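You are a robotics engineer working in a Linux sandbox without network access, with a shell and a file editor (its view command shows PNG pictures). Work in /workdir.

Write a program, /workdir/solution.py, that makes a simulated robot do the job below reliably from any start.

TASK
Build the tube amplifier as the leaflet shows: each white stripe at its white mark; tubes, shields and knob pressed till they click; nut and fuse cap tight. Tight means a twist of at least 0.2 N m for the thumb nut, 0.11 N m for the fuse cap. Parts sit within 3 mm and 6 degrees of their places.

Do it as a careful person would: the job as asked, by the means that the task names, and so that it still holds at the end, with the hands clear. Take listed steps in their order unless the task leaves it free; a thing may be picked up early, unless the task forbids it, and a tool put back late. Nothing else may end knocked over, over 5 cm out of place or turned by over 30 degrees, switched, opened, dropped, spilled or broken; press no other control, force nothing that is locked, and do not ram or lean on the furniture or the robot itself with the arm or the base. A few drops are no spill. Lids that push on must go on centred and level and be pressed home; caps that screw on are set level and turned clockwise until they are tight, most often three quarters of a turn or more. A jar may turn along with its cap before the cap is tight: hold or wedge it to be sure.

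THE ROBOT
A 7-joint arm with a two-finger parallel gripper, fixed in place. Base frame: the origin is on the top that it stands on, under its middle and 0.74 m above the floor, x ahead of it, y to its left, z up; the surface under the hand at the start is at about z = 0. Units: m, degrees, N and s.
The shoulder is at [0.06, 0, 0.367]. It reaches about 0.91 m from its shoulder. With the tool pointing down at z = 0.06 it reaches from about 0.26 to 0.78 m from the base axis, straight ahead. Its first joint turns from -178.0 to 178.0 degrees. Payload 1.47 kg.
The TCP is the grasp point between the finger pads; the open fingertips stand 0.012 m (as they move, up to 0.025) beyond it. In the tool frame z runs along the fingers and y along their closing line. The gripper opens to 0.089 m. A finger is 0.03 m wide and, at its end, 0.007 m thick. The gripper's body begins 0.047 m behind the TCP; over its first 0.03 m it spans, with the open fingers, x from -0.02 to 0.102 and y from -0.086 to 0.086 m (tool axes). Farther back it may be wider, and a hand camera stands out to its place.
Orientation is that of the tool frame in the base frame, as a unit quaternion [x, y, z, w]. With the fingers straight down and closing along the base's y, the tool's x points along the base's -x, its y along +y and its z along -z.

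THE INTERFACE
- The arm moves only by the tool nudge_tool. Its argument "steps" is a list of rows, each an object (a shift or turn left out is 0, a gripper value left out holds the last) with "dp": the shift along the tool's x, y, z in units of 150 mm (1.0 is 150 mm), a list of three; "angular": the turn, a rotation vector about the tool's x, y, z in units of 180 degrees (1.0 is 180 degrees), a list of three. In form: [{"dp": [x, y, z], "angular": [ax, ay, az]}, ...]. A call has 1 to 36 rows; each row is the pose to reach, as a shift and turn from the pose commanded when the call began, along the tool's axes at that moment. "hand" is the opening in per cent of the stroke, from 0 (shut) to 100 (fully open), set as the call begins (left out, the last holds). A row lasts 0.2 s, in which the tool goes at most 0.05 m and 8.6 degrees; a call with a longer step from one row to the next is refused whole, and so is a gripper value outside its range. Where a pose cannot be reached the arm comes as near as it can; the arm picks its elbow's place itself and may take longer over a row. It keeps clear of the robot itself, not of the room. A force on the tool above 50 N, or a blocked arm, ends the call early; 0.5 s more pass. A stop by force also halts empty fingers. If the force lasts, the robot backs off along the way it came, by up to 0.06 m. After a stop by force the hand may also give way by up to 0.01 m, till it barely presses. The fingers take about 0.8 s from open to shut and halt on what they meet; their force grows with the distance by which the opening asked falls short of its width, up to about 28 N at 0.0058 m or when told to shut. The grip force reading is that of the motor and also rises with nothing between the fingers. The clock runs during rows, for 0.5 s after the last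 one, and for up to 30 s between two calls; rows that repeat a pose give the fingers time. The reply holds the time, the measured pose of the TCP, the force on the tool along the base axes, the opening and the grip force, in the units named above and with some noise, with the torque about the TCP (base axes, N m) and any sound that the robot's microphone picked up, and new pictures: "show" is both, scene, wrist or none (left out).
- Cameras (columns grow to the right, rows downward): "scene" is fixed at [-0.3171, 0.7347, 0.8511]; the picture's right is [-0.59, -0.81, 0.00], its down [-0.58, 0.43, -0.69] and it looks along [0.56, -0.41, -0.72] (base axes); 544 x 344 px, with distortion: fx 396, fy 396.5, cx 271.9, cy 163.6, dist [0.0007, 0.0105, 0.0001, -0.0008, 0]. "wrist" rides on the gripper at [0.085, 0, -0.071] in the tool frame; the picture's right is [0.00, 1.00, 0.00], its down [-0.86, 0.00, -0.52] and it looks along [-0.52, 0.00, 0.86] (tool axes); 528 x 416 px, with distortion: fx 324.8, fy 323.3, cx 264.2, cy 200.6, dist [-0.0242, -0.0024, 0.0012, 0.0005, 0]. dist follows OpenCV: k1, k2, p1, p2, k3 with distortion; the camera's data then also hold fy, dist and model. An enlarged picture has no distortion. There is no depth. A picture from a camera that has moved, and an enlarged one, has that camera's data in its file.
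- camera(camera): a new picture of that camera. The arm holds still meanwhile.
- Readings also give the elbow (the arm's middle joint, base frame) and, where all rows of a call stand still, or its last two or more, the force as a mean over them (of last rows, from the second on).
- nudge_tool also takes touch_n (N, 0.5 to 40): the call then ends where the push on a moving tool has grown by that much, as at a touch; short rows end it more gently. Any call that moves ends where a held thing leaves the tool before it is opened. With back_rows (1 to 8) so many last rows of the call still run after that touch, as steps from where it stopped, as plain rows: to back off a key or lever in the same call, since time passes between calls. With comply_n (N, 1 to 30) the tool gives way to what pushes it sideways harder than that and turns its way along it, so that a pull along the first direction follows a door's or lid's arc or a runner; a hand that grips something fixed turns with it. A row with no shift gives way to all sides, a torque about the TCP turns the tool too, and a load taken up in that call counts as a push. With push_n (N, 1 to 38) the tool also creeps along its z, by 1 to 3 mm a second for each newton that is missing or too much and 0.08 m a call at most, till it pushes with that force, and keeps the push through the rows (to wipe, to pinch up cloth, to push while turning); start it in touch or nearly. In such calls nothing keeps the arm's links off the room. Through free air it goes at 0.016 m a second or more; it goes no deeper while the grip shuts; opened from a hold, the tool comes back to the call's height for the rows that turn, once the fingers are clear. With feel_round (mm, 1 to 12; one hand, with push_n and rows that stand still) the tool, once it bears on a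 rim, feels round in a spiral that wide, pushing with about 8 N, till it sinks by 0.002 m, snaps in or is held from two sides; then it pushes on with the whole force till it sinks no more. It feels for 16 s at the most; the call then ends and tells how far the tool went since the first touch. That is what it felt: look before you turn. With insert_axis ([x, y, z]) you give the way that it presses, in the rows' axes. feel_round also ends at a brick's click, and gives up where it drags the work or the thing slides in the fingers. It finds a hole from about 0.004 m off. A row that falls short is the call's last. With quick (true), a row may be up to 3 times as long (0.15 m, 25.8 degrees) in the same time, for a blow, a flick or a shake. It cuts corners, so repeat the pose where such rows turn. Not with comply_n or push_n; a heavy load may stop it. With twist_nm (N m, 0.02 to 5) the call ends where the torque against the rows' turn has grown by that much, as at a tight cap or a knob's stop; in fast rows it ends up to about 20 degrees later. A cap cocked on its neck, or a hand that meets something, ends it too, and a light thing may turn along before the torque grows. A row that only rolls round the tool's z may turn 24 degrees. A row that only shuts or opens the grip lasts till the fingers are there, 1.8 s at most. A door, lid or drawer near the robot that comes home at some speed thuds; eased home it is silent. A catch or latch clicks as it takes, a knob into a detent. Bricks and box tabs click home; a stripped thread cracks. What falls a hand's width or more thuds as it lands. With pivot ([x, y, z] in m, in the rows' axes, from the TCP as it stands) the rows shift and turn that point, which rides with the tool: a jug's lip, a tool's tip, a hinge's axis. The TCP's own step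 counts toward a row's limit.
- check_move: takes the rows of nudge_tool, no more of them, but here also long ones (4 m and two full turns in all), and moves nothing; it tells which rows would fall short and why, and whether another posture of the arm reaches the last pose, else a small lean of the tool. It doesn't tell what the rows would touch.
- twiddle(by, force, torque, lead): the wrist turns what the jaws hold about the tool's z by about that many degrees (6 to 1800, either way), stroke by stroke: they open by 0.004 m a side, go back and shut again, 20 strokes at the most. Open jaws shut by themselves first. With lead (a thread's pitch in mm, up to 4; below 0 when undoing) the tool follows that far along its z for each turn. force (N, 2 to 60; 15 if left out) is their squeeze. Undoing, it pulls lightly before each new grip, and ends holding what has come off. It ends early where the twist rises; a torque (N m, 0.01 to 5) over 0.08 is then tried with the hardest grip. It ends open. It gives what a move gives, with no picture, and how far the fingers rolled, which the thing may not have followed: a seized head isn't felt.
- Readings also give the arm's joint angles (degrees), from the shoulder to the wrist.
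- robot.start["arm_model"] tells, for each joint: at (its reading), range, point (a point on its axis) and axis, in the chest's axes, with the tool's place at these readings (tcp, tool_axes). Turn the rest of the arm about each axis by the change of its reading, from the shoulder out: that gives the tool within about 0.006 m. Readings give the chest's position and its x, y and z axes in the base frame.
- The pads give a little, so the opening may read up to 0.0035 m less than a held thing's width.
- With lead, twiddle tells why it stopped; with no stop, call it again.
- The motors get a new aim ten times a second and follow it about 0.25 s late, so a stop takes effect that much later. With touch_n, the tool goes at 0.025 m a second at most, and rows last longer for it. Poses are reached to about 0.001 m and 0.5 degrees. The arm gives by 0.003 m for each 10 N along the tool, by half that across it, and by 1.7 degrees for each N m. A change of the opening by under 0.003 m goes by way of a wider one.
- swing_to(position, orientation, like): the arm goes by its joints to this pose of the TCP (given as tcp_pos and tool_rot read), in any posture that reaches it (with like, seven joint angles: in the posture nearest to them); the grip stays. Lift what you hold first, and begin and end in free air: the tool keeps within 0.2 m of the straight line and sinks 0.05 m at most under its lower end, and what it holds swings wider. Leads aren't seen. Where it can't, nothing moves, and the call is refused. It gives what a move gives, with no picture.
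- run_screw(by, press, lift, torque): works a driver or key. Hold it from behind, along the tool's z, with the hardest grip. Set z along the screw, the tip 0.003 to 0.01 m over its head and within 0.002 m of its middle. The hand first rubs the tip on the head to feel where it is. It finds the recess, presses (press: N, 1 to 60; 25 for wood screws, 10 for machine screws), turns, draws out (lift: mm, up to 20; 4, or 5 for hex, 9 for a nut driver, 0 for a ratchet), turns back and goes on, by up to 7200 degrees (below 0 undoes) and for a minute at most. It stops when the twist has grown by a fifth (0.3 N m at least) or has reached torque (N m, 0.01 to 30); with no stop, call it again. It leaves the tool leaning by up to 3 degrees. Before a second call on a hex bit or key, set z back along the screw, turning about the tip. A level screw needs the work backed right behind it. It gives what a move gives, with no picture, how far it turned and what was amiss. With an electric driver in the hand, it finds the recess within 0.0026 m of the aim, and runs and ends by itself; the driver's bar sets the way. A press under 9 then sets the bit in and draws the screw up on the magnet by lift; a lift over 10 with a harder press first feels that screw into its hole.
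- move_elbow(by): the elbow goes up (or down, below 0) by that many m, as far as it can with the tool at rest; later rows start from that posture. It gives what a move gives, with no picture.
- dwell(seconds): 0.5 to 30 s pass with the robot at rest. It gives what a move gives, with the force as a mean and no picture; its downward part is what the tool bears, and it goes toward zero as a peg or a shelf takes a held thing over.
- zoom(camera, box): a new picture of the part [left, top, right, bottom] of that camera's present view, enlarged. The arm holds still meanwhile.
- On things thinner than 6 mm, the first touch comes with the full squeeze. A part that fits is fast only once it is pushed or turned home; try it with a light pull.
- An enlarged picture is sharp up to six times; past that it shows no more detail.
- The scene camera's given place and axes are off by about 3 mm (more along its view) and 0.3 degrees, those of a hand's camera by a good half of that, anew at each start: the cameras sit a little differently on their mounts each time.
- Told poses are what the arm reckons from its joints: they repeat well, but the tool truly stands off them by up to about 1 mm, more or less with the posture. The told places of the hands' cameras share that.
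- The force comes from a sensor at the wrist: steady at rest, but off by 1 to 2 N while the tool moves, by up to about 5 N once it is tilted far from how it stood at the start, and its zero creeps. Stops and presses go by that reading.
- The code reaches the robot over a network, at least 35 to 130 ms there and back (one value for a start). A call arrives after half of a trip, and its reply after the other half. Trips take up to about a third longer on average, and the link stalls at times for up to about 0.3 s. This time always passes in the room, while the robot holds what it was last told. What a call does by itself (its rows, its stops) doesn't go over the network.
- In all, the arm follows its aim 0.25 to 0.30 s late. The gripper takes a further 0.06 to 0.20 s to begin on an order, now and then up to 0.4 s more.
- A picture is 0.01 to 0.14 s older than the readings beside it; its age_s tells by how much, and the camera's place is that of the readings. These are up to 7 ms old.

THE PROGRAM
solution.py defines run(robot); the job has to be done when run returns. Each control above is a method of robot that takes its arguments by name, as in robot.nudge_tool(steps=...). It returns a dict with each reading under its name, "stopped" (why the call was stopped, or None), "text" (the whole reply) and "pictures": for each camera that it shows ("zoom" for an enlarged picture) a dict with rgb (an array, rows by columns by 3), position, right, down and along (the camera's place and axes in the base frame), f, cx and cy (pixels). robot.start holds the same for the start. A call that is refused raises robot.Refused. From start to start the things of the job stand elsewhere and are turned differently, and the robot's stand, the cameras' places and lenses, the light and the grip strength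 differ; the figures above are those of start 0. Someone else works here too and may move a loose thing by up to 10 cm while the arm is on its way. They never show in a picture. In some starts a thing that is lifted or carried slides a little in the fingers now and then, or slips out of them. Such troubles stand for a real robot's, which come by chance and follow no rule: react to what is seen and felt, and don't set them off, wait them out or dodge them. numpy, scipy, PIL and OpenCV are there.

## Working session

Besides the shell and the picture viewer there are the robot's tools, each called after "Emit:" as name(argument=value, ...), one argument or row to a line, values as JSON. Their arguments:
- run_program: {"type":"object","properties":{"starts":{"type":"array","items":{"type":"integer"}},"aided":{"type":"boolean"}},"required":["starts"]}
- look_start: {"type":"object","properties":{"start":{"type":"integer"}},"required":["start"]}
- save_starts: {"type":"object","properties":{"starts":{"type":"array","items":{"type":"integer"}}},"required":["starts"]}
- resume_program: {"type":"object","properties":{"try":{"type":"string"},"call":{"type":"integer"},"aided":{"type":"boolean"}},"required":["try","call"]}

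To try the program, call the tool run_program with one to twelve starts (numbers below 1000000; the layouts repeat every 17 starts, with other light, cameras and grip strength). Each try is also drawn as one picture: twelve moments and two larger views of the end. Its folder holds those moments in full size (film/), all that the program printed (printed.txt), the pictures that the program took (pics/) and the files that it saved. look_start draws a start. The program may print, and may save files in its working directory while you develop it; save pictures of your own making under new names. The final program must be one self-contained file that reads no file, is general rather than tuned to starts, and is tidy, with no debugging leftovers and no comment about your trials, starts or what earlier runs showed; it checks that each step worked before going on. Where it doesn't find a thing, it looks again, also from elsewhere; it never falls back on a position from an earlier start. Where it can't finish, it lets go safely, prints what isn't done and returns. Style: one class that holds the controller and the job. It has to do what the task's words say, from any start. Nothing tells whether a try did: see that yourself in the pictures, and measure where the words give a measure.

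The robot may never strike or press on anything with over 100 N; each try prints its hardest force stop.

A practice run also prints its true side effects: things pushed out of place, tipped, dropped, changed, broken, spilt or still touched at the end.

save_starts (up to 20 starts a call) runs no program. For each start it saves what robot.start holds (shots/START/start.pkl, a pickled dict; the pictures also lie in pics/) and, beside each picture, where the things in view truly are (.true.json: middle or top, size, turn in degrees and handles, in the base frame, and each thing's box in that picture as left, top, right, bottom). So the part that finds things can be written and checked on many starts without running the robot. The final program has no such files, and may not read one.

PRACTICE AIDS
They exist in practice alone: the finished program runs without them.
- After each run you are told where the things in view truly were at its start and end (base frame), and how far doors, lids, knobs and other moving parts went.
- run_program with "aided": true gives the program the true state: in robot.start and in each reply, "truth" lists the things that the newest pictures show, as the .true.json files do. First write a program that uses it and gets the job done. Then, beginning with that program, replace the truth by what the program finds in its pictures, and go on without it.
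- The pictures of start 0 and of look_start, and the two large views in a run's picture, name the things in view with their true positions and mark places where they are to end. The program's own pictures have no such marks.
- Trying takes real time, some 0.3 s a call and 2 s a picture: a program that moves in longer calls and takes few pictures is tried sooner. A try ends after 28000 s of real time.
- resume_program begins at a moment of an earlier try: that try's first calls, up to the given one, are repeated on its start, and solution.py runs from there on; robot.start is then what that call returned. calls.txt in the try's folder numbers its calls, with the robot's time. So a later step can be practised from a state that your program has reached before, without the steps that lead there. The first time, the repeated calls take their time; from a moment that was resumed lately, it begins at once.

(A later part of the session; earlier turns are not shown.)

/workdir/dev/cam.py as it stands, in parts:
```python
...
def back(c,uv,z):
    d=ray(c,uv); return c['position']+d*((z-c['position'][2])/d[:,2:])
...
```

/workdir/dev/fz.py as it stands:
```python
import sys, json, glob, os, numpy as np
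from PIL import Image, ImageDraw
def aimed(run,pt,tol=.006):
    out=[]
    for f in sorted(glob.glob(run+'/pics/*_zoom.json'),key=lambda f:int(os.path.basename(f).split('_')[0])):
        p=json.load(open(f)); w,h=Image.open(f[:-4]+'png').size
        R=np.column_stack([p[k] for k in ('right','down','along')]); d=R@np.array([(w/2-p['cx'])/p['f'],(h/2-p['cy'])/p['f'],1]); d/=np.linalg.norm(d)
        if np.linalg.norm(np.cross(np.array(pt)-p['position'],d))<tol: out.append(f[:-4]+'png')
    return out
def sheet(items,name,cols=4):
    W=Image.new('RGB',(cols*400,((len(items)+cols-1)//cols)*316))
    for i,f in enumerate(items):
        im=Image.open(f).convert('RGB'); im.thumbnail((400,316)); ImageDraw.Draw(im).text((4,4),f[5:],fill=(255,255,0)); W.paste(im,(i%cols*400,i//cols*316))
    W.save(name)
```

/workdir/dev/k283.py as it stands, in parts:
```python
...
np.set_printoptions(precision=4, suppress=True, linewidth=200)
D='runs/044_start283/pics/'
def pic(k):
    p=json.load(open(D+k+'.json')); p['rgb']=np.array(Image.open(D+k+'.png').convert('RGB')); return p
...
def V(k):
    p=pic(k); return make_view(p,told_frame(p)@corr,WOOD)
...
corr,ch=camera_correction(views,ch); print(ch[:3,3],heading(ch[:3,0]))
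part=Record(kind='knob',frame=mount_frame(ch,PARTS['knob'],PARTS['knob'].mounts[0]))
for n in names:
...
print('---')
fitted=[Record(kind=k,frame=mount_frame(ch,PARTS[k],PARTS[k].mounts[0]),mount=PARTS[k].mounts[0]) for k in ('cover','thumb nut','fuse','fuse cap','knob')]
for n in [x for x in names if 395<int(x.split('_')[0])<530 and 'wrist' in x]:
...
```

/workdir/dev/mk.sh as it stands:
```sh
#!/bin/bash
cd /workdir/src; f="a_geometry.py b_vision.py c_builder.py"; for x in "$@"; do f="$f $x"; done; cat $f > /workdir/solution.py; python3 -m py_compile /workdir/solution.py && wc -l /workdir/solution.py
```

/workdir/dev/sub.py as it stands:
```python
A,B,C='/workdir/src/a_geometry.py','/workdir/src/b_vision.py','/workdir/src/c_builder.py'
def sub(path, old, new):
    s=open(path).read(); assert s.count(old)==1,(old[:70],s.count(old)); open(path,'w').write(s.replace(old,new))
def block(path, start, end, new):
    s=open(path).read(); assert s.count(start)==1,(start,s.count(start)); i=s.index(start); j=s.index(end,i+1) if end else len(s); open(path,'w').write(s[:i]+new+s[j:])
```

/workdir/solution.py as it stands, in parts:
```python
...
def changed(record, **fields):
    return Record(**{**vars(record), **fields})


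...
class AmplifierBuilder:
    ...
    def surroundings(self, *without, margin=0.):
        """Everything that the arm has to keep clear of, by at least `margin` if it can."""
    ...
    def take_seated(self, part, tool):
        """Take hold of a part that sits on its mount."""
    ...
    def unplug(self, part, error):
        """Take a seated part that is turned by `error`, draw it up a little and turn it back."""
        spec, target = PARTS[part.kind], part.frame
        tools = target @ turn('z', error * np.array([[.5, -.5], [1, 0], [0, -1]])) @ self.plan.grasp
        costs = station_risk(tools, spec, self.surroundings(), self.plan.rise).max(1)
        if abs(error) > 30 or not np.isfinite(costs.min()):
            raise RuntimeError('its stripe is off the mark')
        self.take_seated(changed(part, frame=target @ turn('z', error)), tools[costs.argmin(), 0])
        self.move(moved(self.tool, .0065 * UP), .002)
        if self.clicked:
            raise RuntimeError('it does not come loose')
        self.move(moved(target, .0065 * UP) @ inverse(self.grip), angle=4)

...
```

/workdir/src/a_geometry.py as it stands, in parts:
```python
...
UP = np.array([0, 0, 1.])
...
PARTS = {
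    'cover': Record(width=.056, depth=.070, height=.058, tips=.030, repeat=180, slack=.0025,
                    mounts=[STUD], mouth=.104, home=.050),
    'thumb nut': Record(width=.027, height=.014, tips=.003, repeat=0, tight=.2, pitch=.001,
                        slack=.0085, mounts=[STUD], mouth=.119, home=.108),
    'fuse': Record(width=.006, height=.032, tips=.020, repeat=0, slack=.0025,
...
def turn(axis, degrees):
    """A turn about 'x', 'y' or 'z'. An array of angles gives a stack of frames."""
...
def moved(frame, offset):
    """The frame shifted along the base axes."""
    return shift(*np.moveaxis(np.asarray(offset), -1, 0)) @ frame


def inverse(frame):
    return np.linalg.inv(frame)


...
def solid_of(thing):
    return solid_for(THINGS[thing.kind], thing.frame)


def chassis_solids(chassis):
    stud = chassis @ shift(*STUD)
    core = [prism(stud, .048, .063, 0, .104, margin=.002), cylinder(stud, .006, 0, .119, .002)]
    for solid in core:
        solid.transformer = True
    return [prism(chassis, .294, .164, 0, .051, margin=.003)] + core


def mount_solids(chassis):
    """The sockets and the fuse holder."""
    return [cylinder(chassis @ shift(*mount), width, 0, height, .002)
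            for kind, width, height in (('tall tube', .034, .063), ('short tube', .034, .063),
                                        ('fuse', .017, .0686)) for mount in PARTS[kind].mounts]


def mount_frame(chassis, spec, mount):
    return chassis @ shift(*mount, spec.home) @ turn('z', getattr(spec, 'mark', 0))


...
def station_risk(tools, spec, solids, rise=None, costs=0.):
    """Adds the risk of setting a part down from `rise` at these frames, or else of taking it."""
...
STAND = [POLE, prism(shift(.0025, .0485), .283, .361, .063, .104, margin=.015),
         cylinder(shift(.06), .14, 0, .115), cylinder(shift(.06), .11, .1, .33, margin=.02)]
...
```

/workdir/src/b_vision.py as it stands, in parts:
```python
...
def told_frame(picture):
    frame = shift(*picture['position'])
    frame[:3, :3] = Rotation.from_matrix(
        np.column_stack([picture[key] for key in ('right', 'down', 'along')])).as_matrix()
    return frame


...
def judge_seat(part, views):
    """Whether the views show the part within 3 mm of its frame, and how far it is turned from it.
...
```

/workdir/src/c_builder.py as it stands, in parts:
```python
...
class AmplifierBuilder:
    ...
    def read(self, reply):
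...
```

View /workdir/dev/fuses.png

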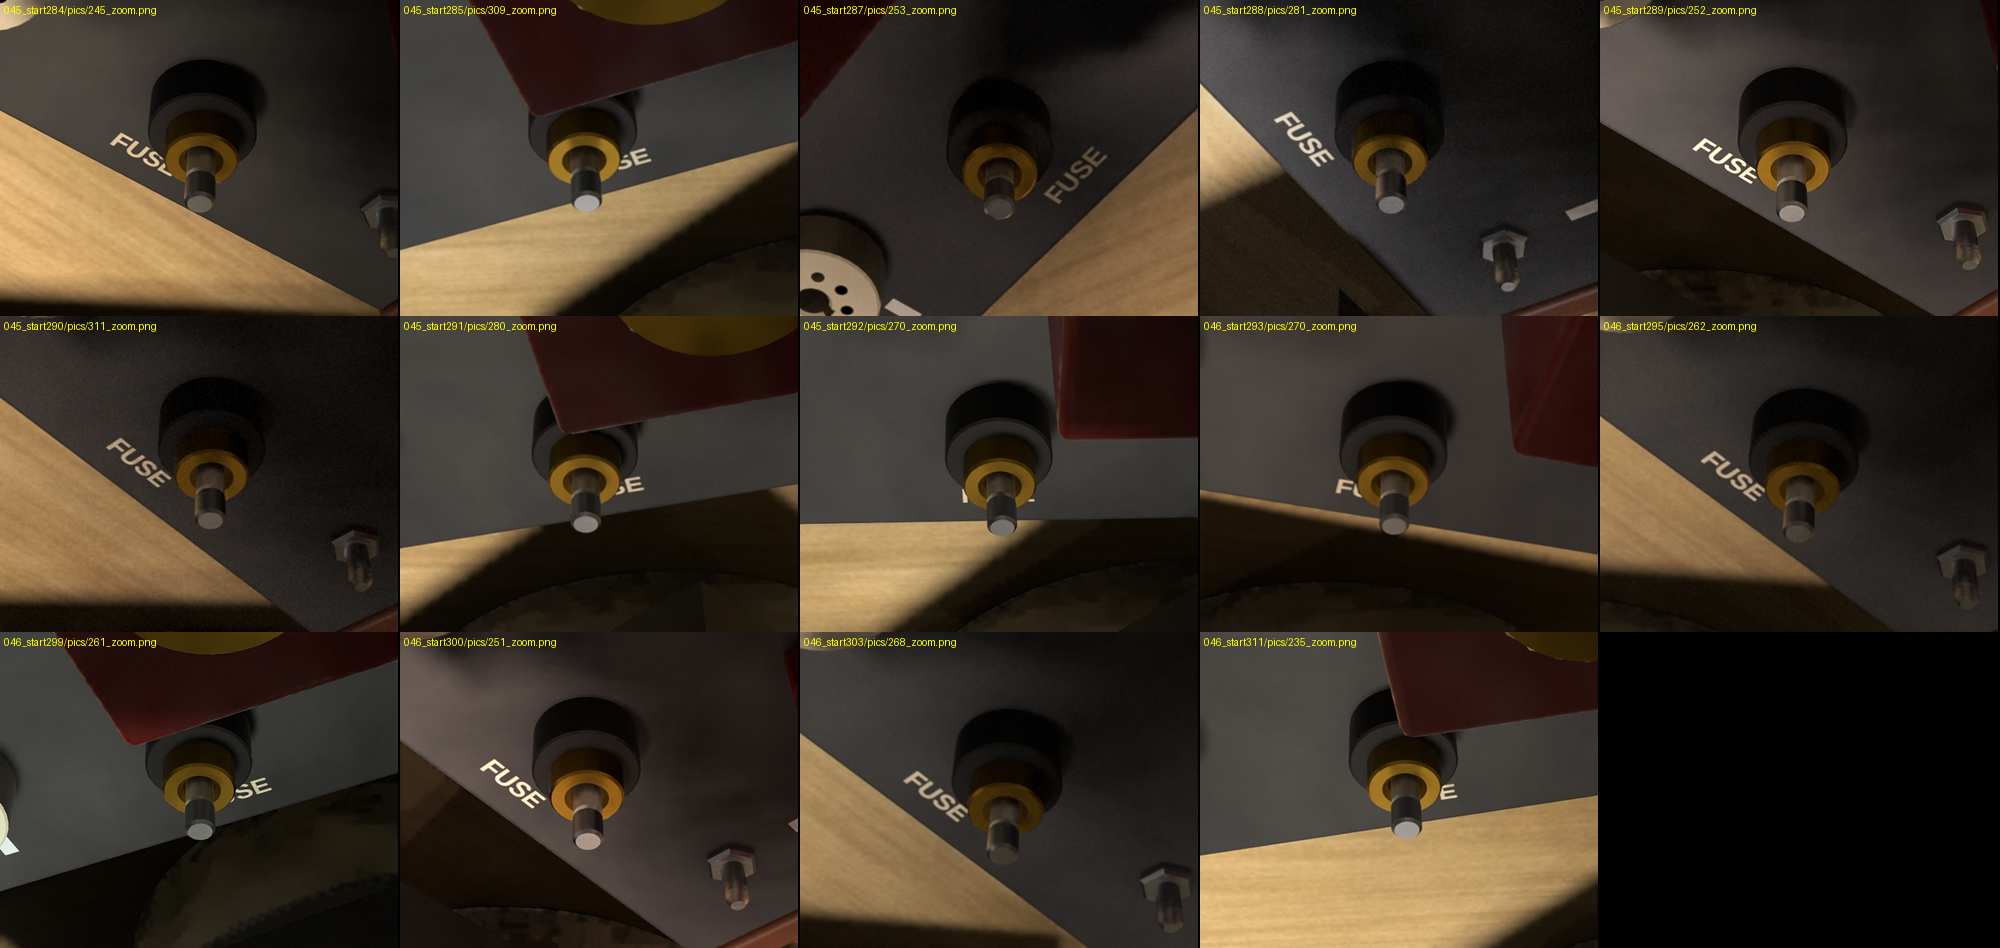

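View /workdir/dev/k300.png

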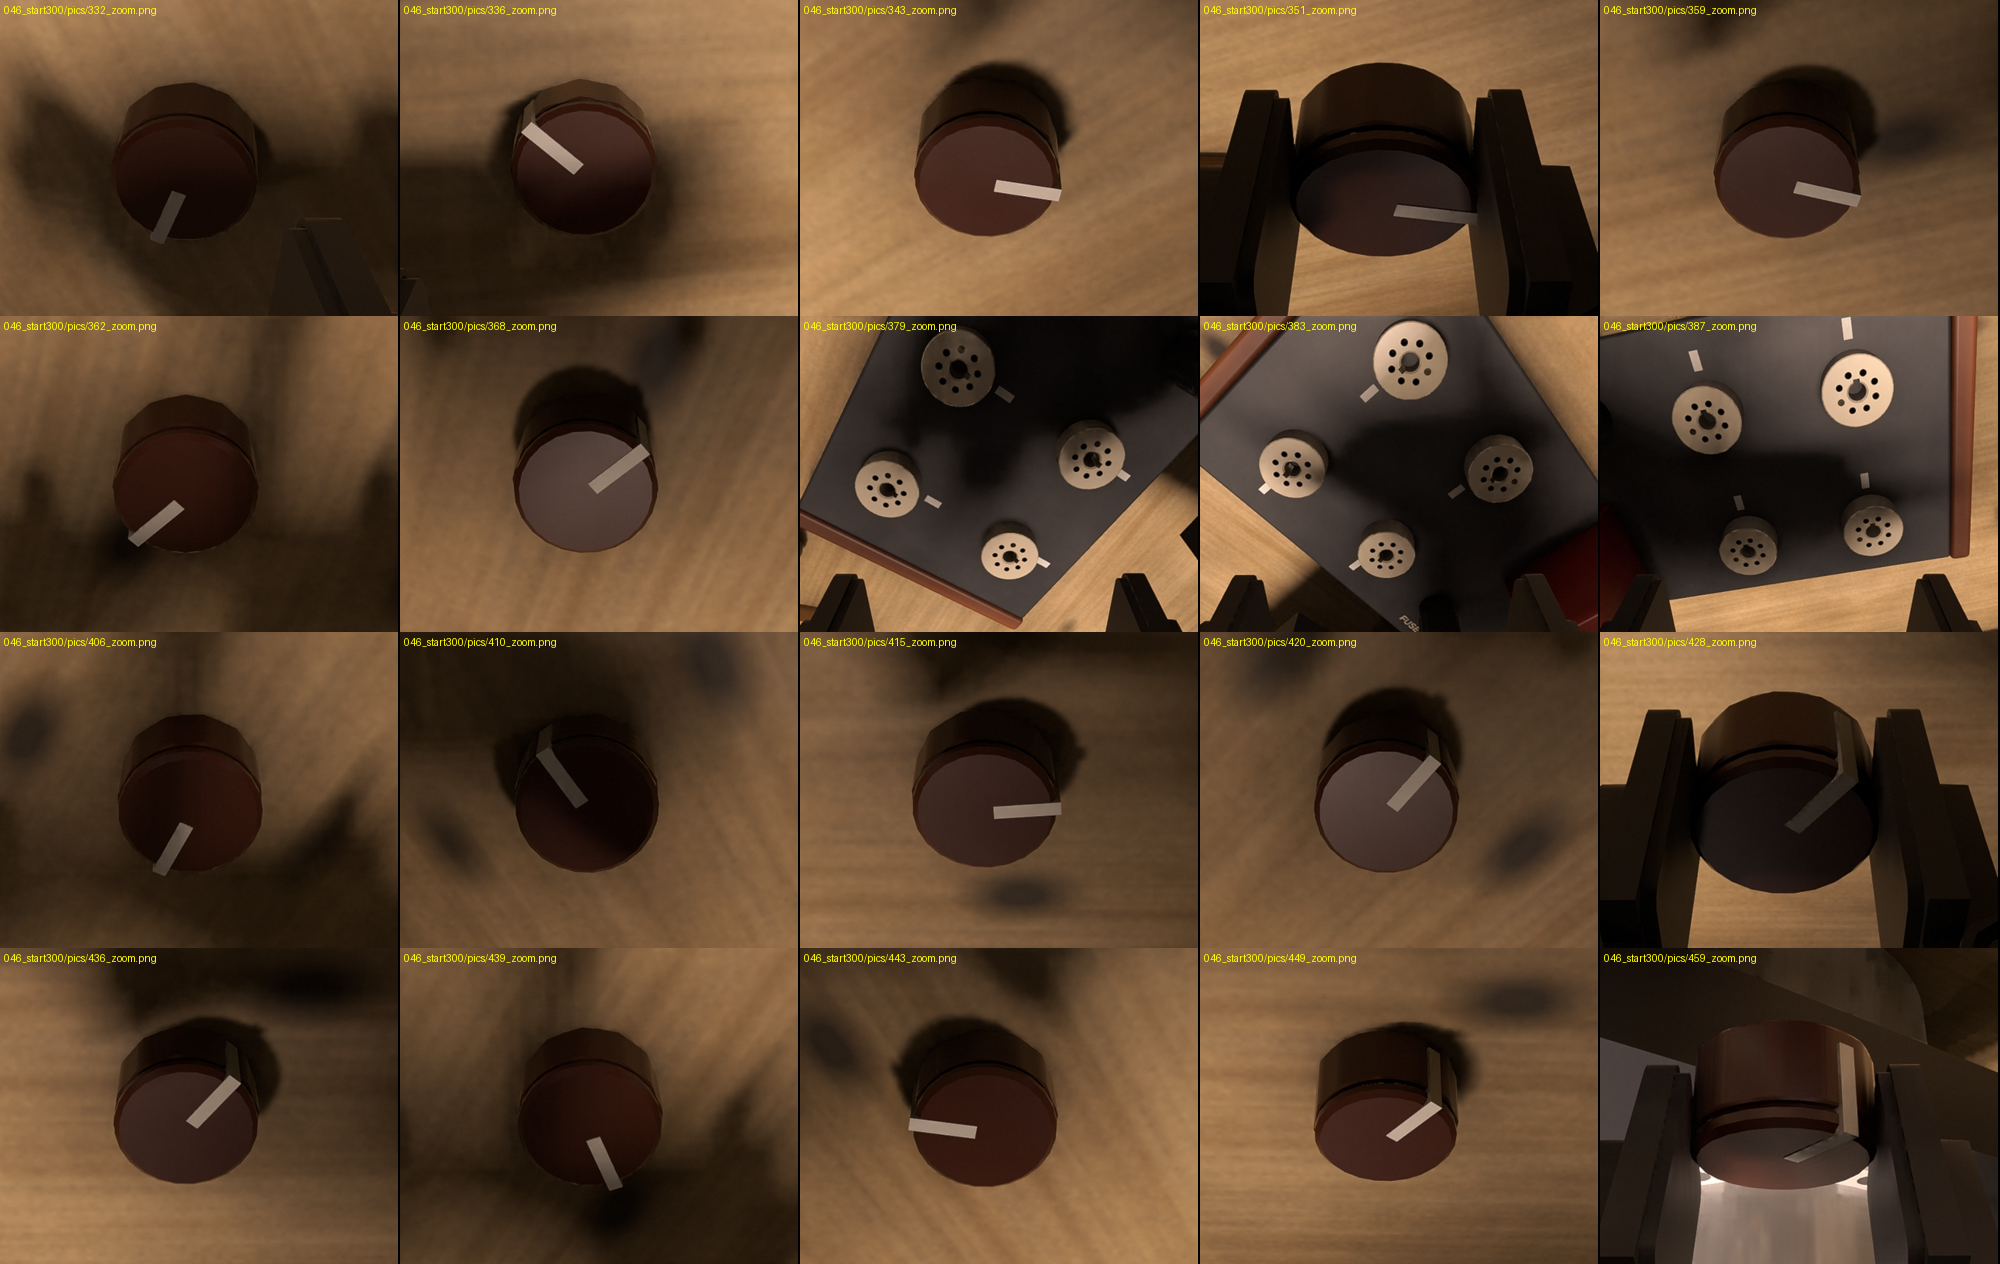

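```bash
cd /workdir && cat > dev/k300.py <<'E'
src=open('/workdir/dev/k283.py').read().split("part=Record")[0].replace('044_start283','046_start300')
exec(src)
spec=PARTS['knob']; target=mount_frame(ch,spec,spec.mounts[0]); part=Record(kind='knob',frame=target)
for n in ['469','476','481','507','544','581']:
    v=V(n+'_zoom'); print(n,judge_seat(part,[v]))
t=told_frame(pic('459_zoom'))@inverse(cam)
rise=spec.mouth-spec.home+.06
grasp=inverse(target)@moved(t,-rise*UP); print(grasp, np.degrees(np.arccos(-grasp[2,2])))
fitted=[Record(kind=k,frame=mount_frame(ch,PARTS[k],PARTS[k].mounts[0])) for k in ('cover','thumb nut','fuse','fuse cap')]
sets={'stand':STAND,'chassis':chassis_solids(ch)+mount_solids(ch),'fitted':[solid_of(p) for p in fitted]}
ys=np.arange(-30,31,5.); print(ys)
for k,s in sets.items(): print(k,station_risk(target@turn('z',ys)@grasp,spec,s,rise).round(1))
E
python dev/k300.py; grep -n "^def station_risk" -A22 src/a_geometry.py | tail -9; grep -n "^def risk" -A18 src/a_geometry.py; sed -n 172,186p src/c_builder.py
```

```text
[0.2391 0.1854 0.    ] -93.73263871573316
469 (np.True_, np.float64(8.321248770587669))
476 (np.True_, np.float64(8.513920002421614))
481 (np.True_, np.float64(8.211094848171875))
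507 (np.True_, np.float64(9.434823002548603))
544 (np.True_, np.float64(8.624743980967326))
581 (np.True_, np.float64(8.47616495697135))
[[ 0.6985  0.6377 -0.3247  0.0044]
 [ 0.5749 -0.7702 -0.276   0.0035]
 [-0.4261  0.0061 -0.9046  0.0332]
 [ 0.      0.      0.      1.    ]] 25.224599129030032
[-30. -25. -20. -15. -10.  -5.   0.   5.  10.  15.  20.  25.  30.]
stand [1.1 0.9 0.9 0.8 0.9 1.  1.3 1.5 1.8 2.  2.3 2.7 3.2]
chassis [inf inf inf inf inf 0.8 0.8 0.8 0.8 inf inf inf inf]
fitted [inf inf inf inf inf inf 4.3 4.7 inf inf inf inf inf]
405-                # A part that cannot be lifted where it stands can still be drawn aside first.
406-                cost = cost.clip(max=12)
407-            worst[left] = np.maximum(worst[left], cost)
408-    return costs + worst
409-
410-
411-def stroke_cost(tools, costs):
412-    """What screwing adds at each yaw and style.
413-
330:def risk(tools, spheres, solids, most_strain=np.inf, pole_room=.012):
331-    """What it costs to hold the tool at each of these frames; infinite where it cannot be."""
332-    shape, tools = tools.shape[:-2], tools.reshape(-1, 4, 4)
333-    strain, (links, link_radii), (trunk, trunk_radii) = arm_posture(tools)
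334-    hand = apply(tools, spheres[:, :3])
335-    big = (spheres[:, 3] > 0) | (spheres[:, 2] > .025)
336-
337-    def penalty(gap, margin):
338-        return np.where(gap > .0015, 6 * np.maximum(1 - gap / margin, 0) ** 2, np.inf)
339-
340-    gaps = length(hand[:, big, None] - trunk[:, None]) - spheres[big, 3, None] - trunk_radii
341-    cost = np.minimum(strain, most_strain) + penalty(gaps.min((1, 2)) - .005, .02)
342-    cost += penalty(pole_gap(links, link_radii) - pole_room, .03)
343-    for solid in solids:
344-        near = np.isfinite(cost) & (distance(tools[:, :3, 3], solid) < .35)
345-        gap = (distance(hand[near], solid) - spheres[:, 3]).min(1, initial=1)
346-        cost[near] += penalty(gap, solid.margin)
347-        if solid.into is not POLE.into:
348-            cost += penalty((distance(links, solid) - link_radii).min(1), .04)
    def surroundings(self, *without, margin=0.):
        """Everything that the arm has to keep clear of, by at least `margin` if it can."""
        solids = STAND + [solid_of(thing) for thing in self.loose + self.fitted
                          if not any(thing is other for other in without)]
        solids += [prism(self.table, *TABLE, -.1, 0, margin=.002),
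                   prism(self.table @ shift(x=TABLE[0] / 2 + .51), 1, 3, -1, 2, margin=.025),
                   prism(self.table @ shift(y=TABLE[1] / 2 + .51), 3, 1, -1, 2, margin=.025)]
        solids += chassis_solids(self.chassis) + mount_solids(self.chassis)
        if self.leaflet is not None:
            card = self.leaflet @ shift(y=-.094) @ turn('x', -28)
            solids += [prism(card @ shift(y=.01), .42, .02, 0, .3, margin=.02),
                       prism(self.leaflet, .42, .19, 0, .004, margin=.004)]
        return [changed(solid, margin=max(solid.margin, margin)) for solid in solids]

    def covers(self, point):
```

```bash
cd /workdir && python - <<'E'
import sys
sys.path[:0]=['/workdir/dev']
from sub import *
sub(C,'''        """Take a seated part that is turned by `error`, draw it up a little and turn it back."""
        spec, target = PARTS[part.kind], part.frame
        tools = target @ turn('z', error * np.array([[.5, -.5], [1, 0], [0, -1]])) @ self.plan.grasp
        costs = station_risk(tools, spec, self.surroundings(), self.plan.rise).max(1)
''','''        """Take a seated part that is turned by `error`, draw it up a little and turn it back.

        Where the hand has no room for the whole turn, it does a share of it.
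        """
        spec, target, ends = PARTS[part.kind], part.frame, np.array([[.5, -.5], [1, 0], [0, -1]])
        for angle in (error, error / 2, error / 3):
            tools = target @ turn('z', angle * ends) @ self.plan.grasp
            costs = station_risk(tools, spec, self.surroundings(), self.plan.rise).max(1)
            if np.isfinite(costs.min()):
                break
''')
sub(C,"self.take_seated(changed(part, frame=target @ turn('z', error)), tools[costs.argmin(), 0])","self.take_seated(changed(part, frame=target @ turn('z', angle)), tools[costs.argmin(), 0])")
E
dev/mk.sh && cp solution.py dev/final_v6.py && awk 'length>100' solution.py; diff dev/final_v5.py solution.py; python -c "import solution"
```

```text
2228 /workdir/solution.py
1946,1949c1946,1955
<         """Take a seated part that is turned by `error`, draw it up a little and turn it back."""
<         spec, target = PARTS[part.kind], part.frame
<         tools = target @ turn('z', error * np.array([[.5, -.5], [1, 0], [0, -1]])) @ self.plan.grasp
<         costs = station_risk(tools, spec, self.surroundings(), self.plan.rise).max(1)
---
>         """Take a seated part that is turned by `error`, draw it up a little and turn it back.
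> 
>         Where the hand has no room for the whole turn, it does a share of it.
>         """
>         spec, target, ends = PARTS[part.kind], part.frame, np.array([[.5, -.5], [1, 0], [0, -1]])
>         for angle in (error, error / 2, error / 3):
>             tools = target @ turn('z', angle * ends) @ self.plan.grasp
>             costs = station_risk(tools, spec, self.surroundings(), self.plan.rise).max(1)
>             if np.isfinite(costs.min()):
>                 break
1952c1958
<         self.take_seated(changed(part, frame=target @ turn('z', error)), tools[costs.argmin(), 0])
---
>         self.take_seated(changed(part, frame=target @ turn('z', angle)), tools[costs.argmin(), 0])
```

Emit:
run_program(
  starts=[300,317],
)

```text
start 300: the program ran to its end; ended at 1319 s after 908 calls; force stops 0; side effects: none; picture: runs/047_start300/film.png
truly, at the start (base frame, m): amplifier chassis middle [0.239, 0.187, 0.06], turned -94.0 degrees; transformer cover middle [0.392, 0.024, 0.029], turned 58.0 degrees; tall vacuum tube middle [0.34, 0.551, 0.056], turned -60.0 degrees; tall vacuum tube middle [0.155, 0.485, 0.017], turned -60.0 degrees; short vacuum tube middle [0.336, 0.379, 0.037], turned -153.0 degrees; short vacuum tube middle [0.183, 0.59, 0.037], turned 78.0 degrees; tube shield middle [0.456, 0.483, 0.039], turned -134.0 degrees; tube shield middle [0.091, 0.662, 0.039], turned -43.0 degrees; thumb nut middle [0.382, -0.07, 0.007], turned -158.0 degrees; fuse cap middle [0.463, -0.09, 0.013], turned 11.0 degrees; amplifier knob middle [0.261, -0.174, 0.009], turned 134.0 degrees; leaflet middle [0.556, 0.2, 0.133], turned -90.0 degrees; fuse block middle [0.29, -0.04, 0.007], turned -111.0 degrees
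truly, at the end (base frame, m): amplifier chassis middle [0.239, 0.186, 0.06], turned -94.0 degrees; transformer cover middle [0.27, 0.103, 0.079], turned 86.0 degrees; tall vacuum tube middle [0.287, 0.272, 0.102], turned -96.0 degrees; tall vacuum tube middle [0.282, 0.2, 0.102], turned -94.0 degrees; short vacuum tube middle [0.204, 0.205, 0.088], turned -93.0 degrees; short vacuum tube middle [0.209, 0.277, 0.088], turned -94.0 degrees; tube shield middle [0.204, 0.205, 0.089], turned -137.0 degrees; tube shield middle [0.209, 0.277, 0.089], turned -6.0 degrees; thumb nut middle [0.27, 0.102, 0.115], turned -132.0 degrees; fuse cap middle [0.19, 0.144, 0.075], turned 96.0 degrees; amplifier knob middle [0.187, 0.086, 0.062], turned -93.0 degrees; leaflet middle [0.556, 0.2, 0.133], turned -90.0 degrees; tube holder middle [0.303, 0.478, 0.009], turned -76.0 degrees
thumb nut tightened to 0.26 N m
fuse cap tightened to 0.16 N m
tall tube: it does not go in
tall tube: it strays from the opening
tall tube: it does not go into the rack
All done.

start 317: the program ran to its end; ended at 1167 s after 787 calls; force stops 0; side effects: none; picture: runs/047_start317/film.png
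truly, at the start (base frame, m): amplifier chassis middle [0.239, 0.187, 0.06], turned -94.0 degrees; transformer cover middle [0.392, 0.024, 0.029], turned 58.0 degrees; tall vacuum tube middle [0.34, 0.551, 0.056], turned -60.0 degrees; tall vacuum tube middle [0.155, 0.485, 0.017], turned -60.0 degrees; short vacuum tube middle [0.336, 0.379, 0.037], turned -153.0 degrees; short vacuum tube middle [0.183, 0.59, 0.037], turned 78.0 degrees; tube shield middle [0.456, 0.483, 0.039], turned -134.0 degrees; tube shield middle [0.091, 0.662, 0.039], turned -43.0 degrees; fuse cap middle [0.463, -0.09, 0.013], turned 11.0 degrees; amplifier knob middle [0.261, -0.174, 0.009], turned 134.0 degrees; tube holder middle [0.315, 0.508, 0.009], turned -75.0 degrees
truly, at the end (base frame, m): amplifier chassis middle [0.239, 0.186, 0.06], turned -94.0 degrees; transformer cover middle [0.27, 0.103, 0.079], turned 86.0 degrees; tall vacuum tube middle [0.282, 0.2, 0.102], turned -93.0 degrees; tall vacuum tube middle [0.287, 0.272, 0.102], turned -95.0 degrees; short vacuum tube middle [0.204, 0.205, 0.088], turned -92.0 degrees; short vacuum tube middle [0.209, 0.277, 0.088], turned -94.0 degrees; tube shield middle [0.204, 0.205, 0.089], turned -138.0 degrees; tube shield middle [0.209, 0.277, 0.089], turned -34.0 degrees; thumb nut middle [0.269, 0.102, 0.115], turned -131.0 degrees; fuse cap middle [0.19, 0.144, 0.075], turned 94.0 degrees; amplifier knob middle [0.186, 0.086, 0.062], turned -95.0 degrees; tube holder middle [0.315, 0.508, 0.009], turned -74.0 degrees
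thumb nut tightened to 0.25 N m
fuse cap tightened to 0.21 N m
shield: it slipped out of the fingers
All done.
```

```bash
cd /workdir && cmp solution.py dev/final_v6.py && python -c "
import sys; sys.path[:0]=['dev']
from fz import *
sheet([aimed(f'runs/047_start{s}',(.19,.144,.068),.008)[0] for s in (300,317)],'dev/fuses.png',2)"
```

```text
(no output)
```

View /workdir/dev/fuses.png

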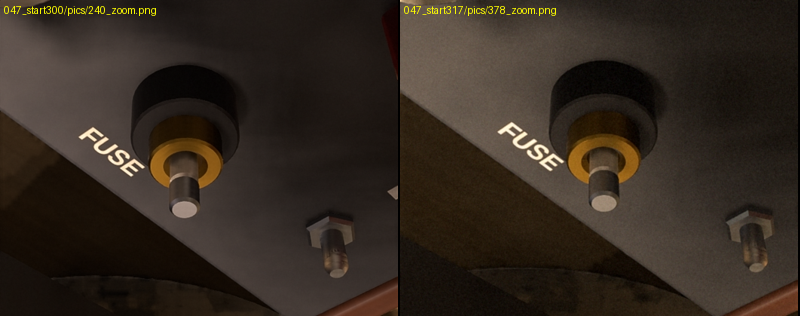

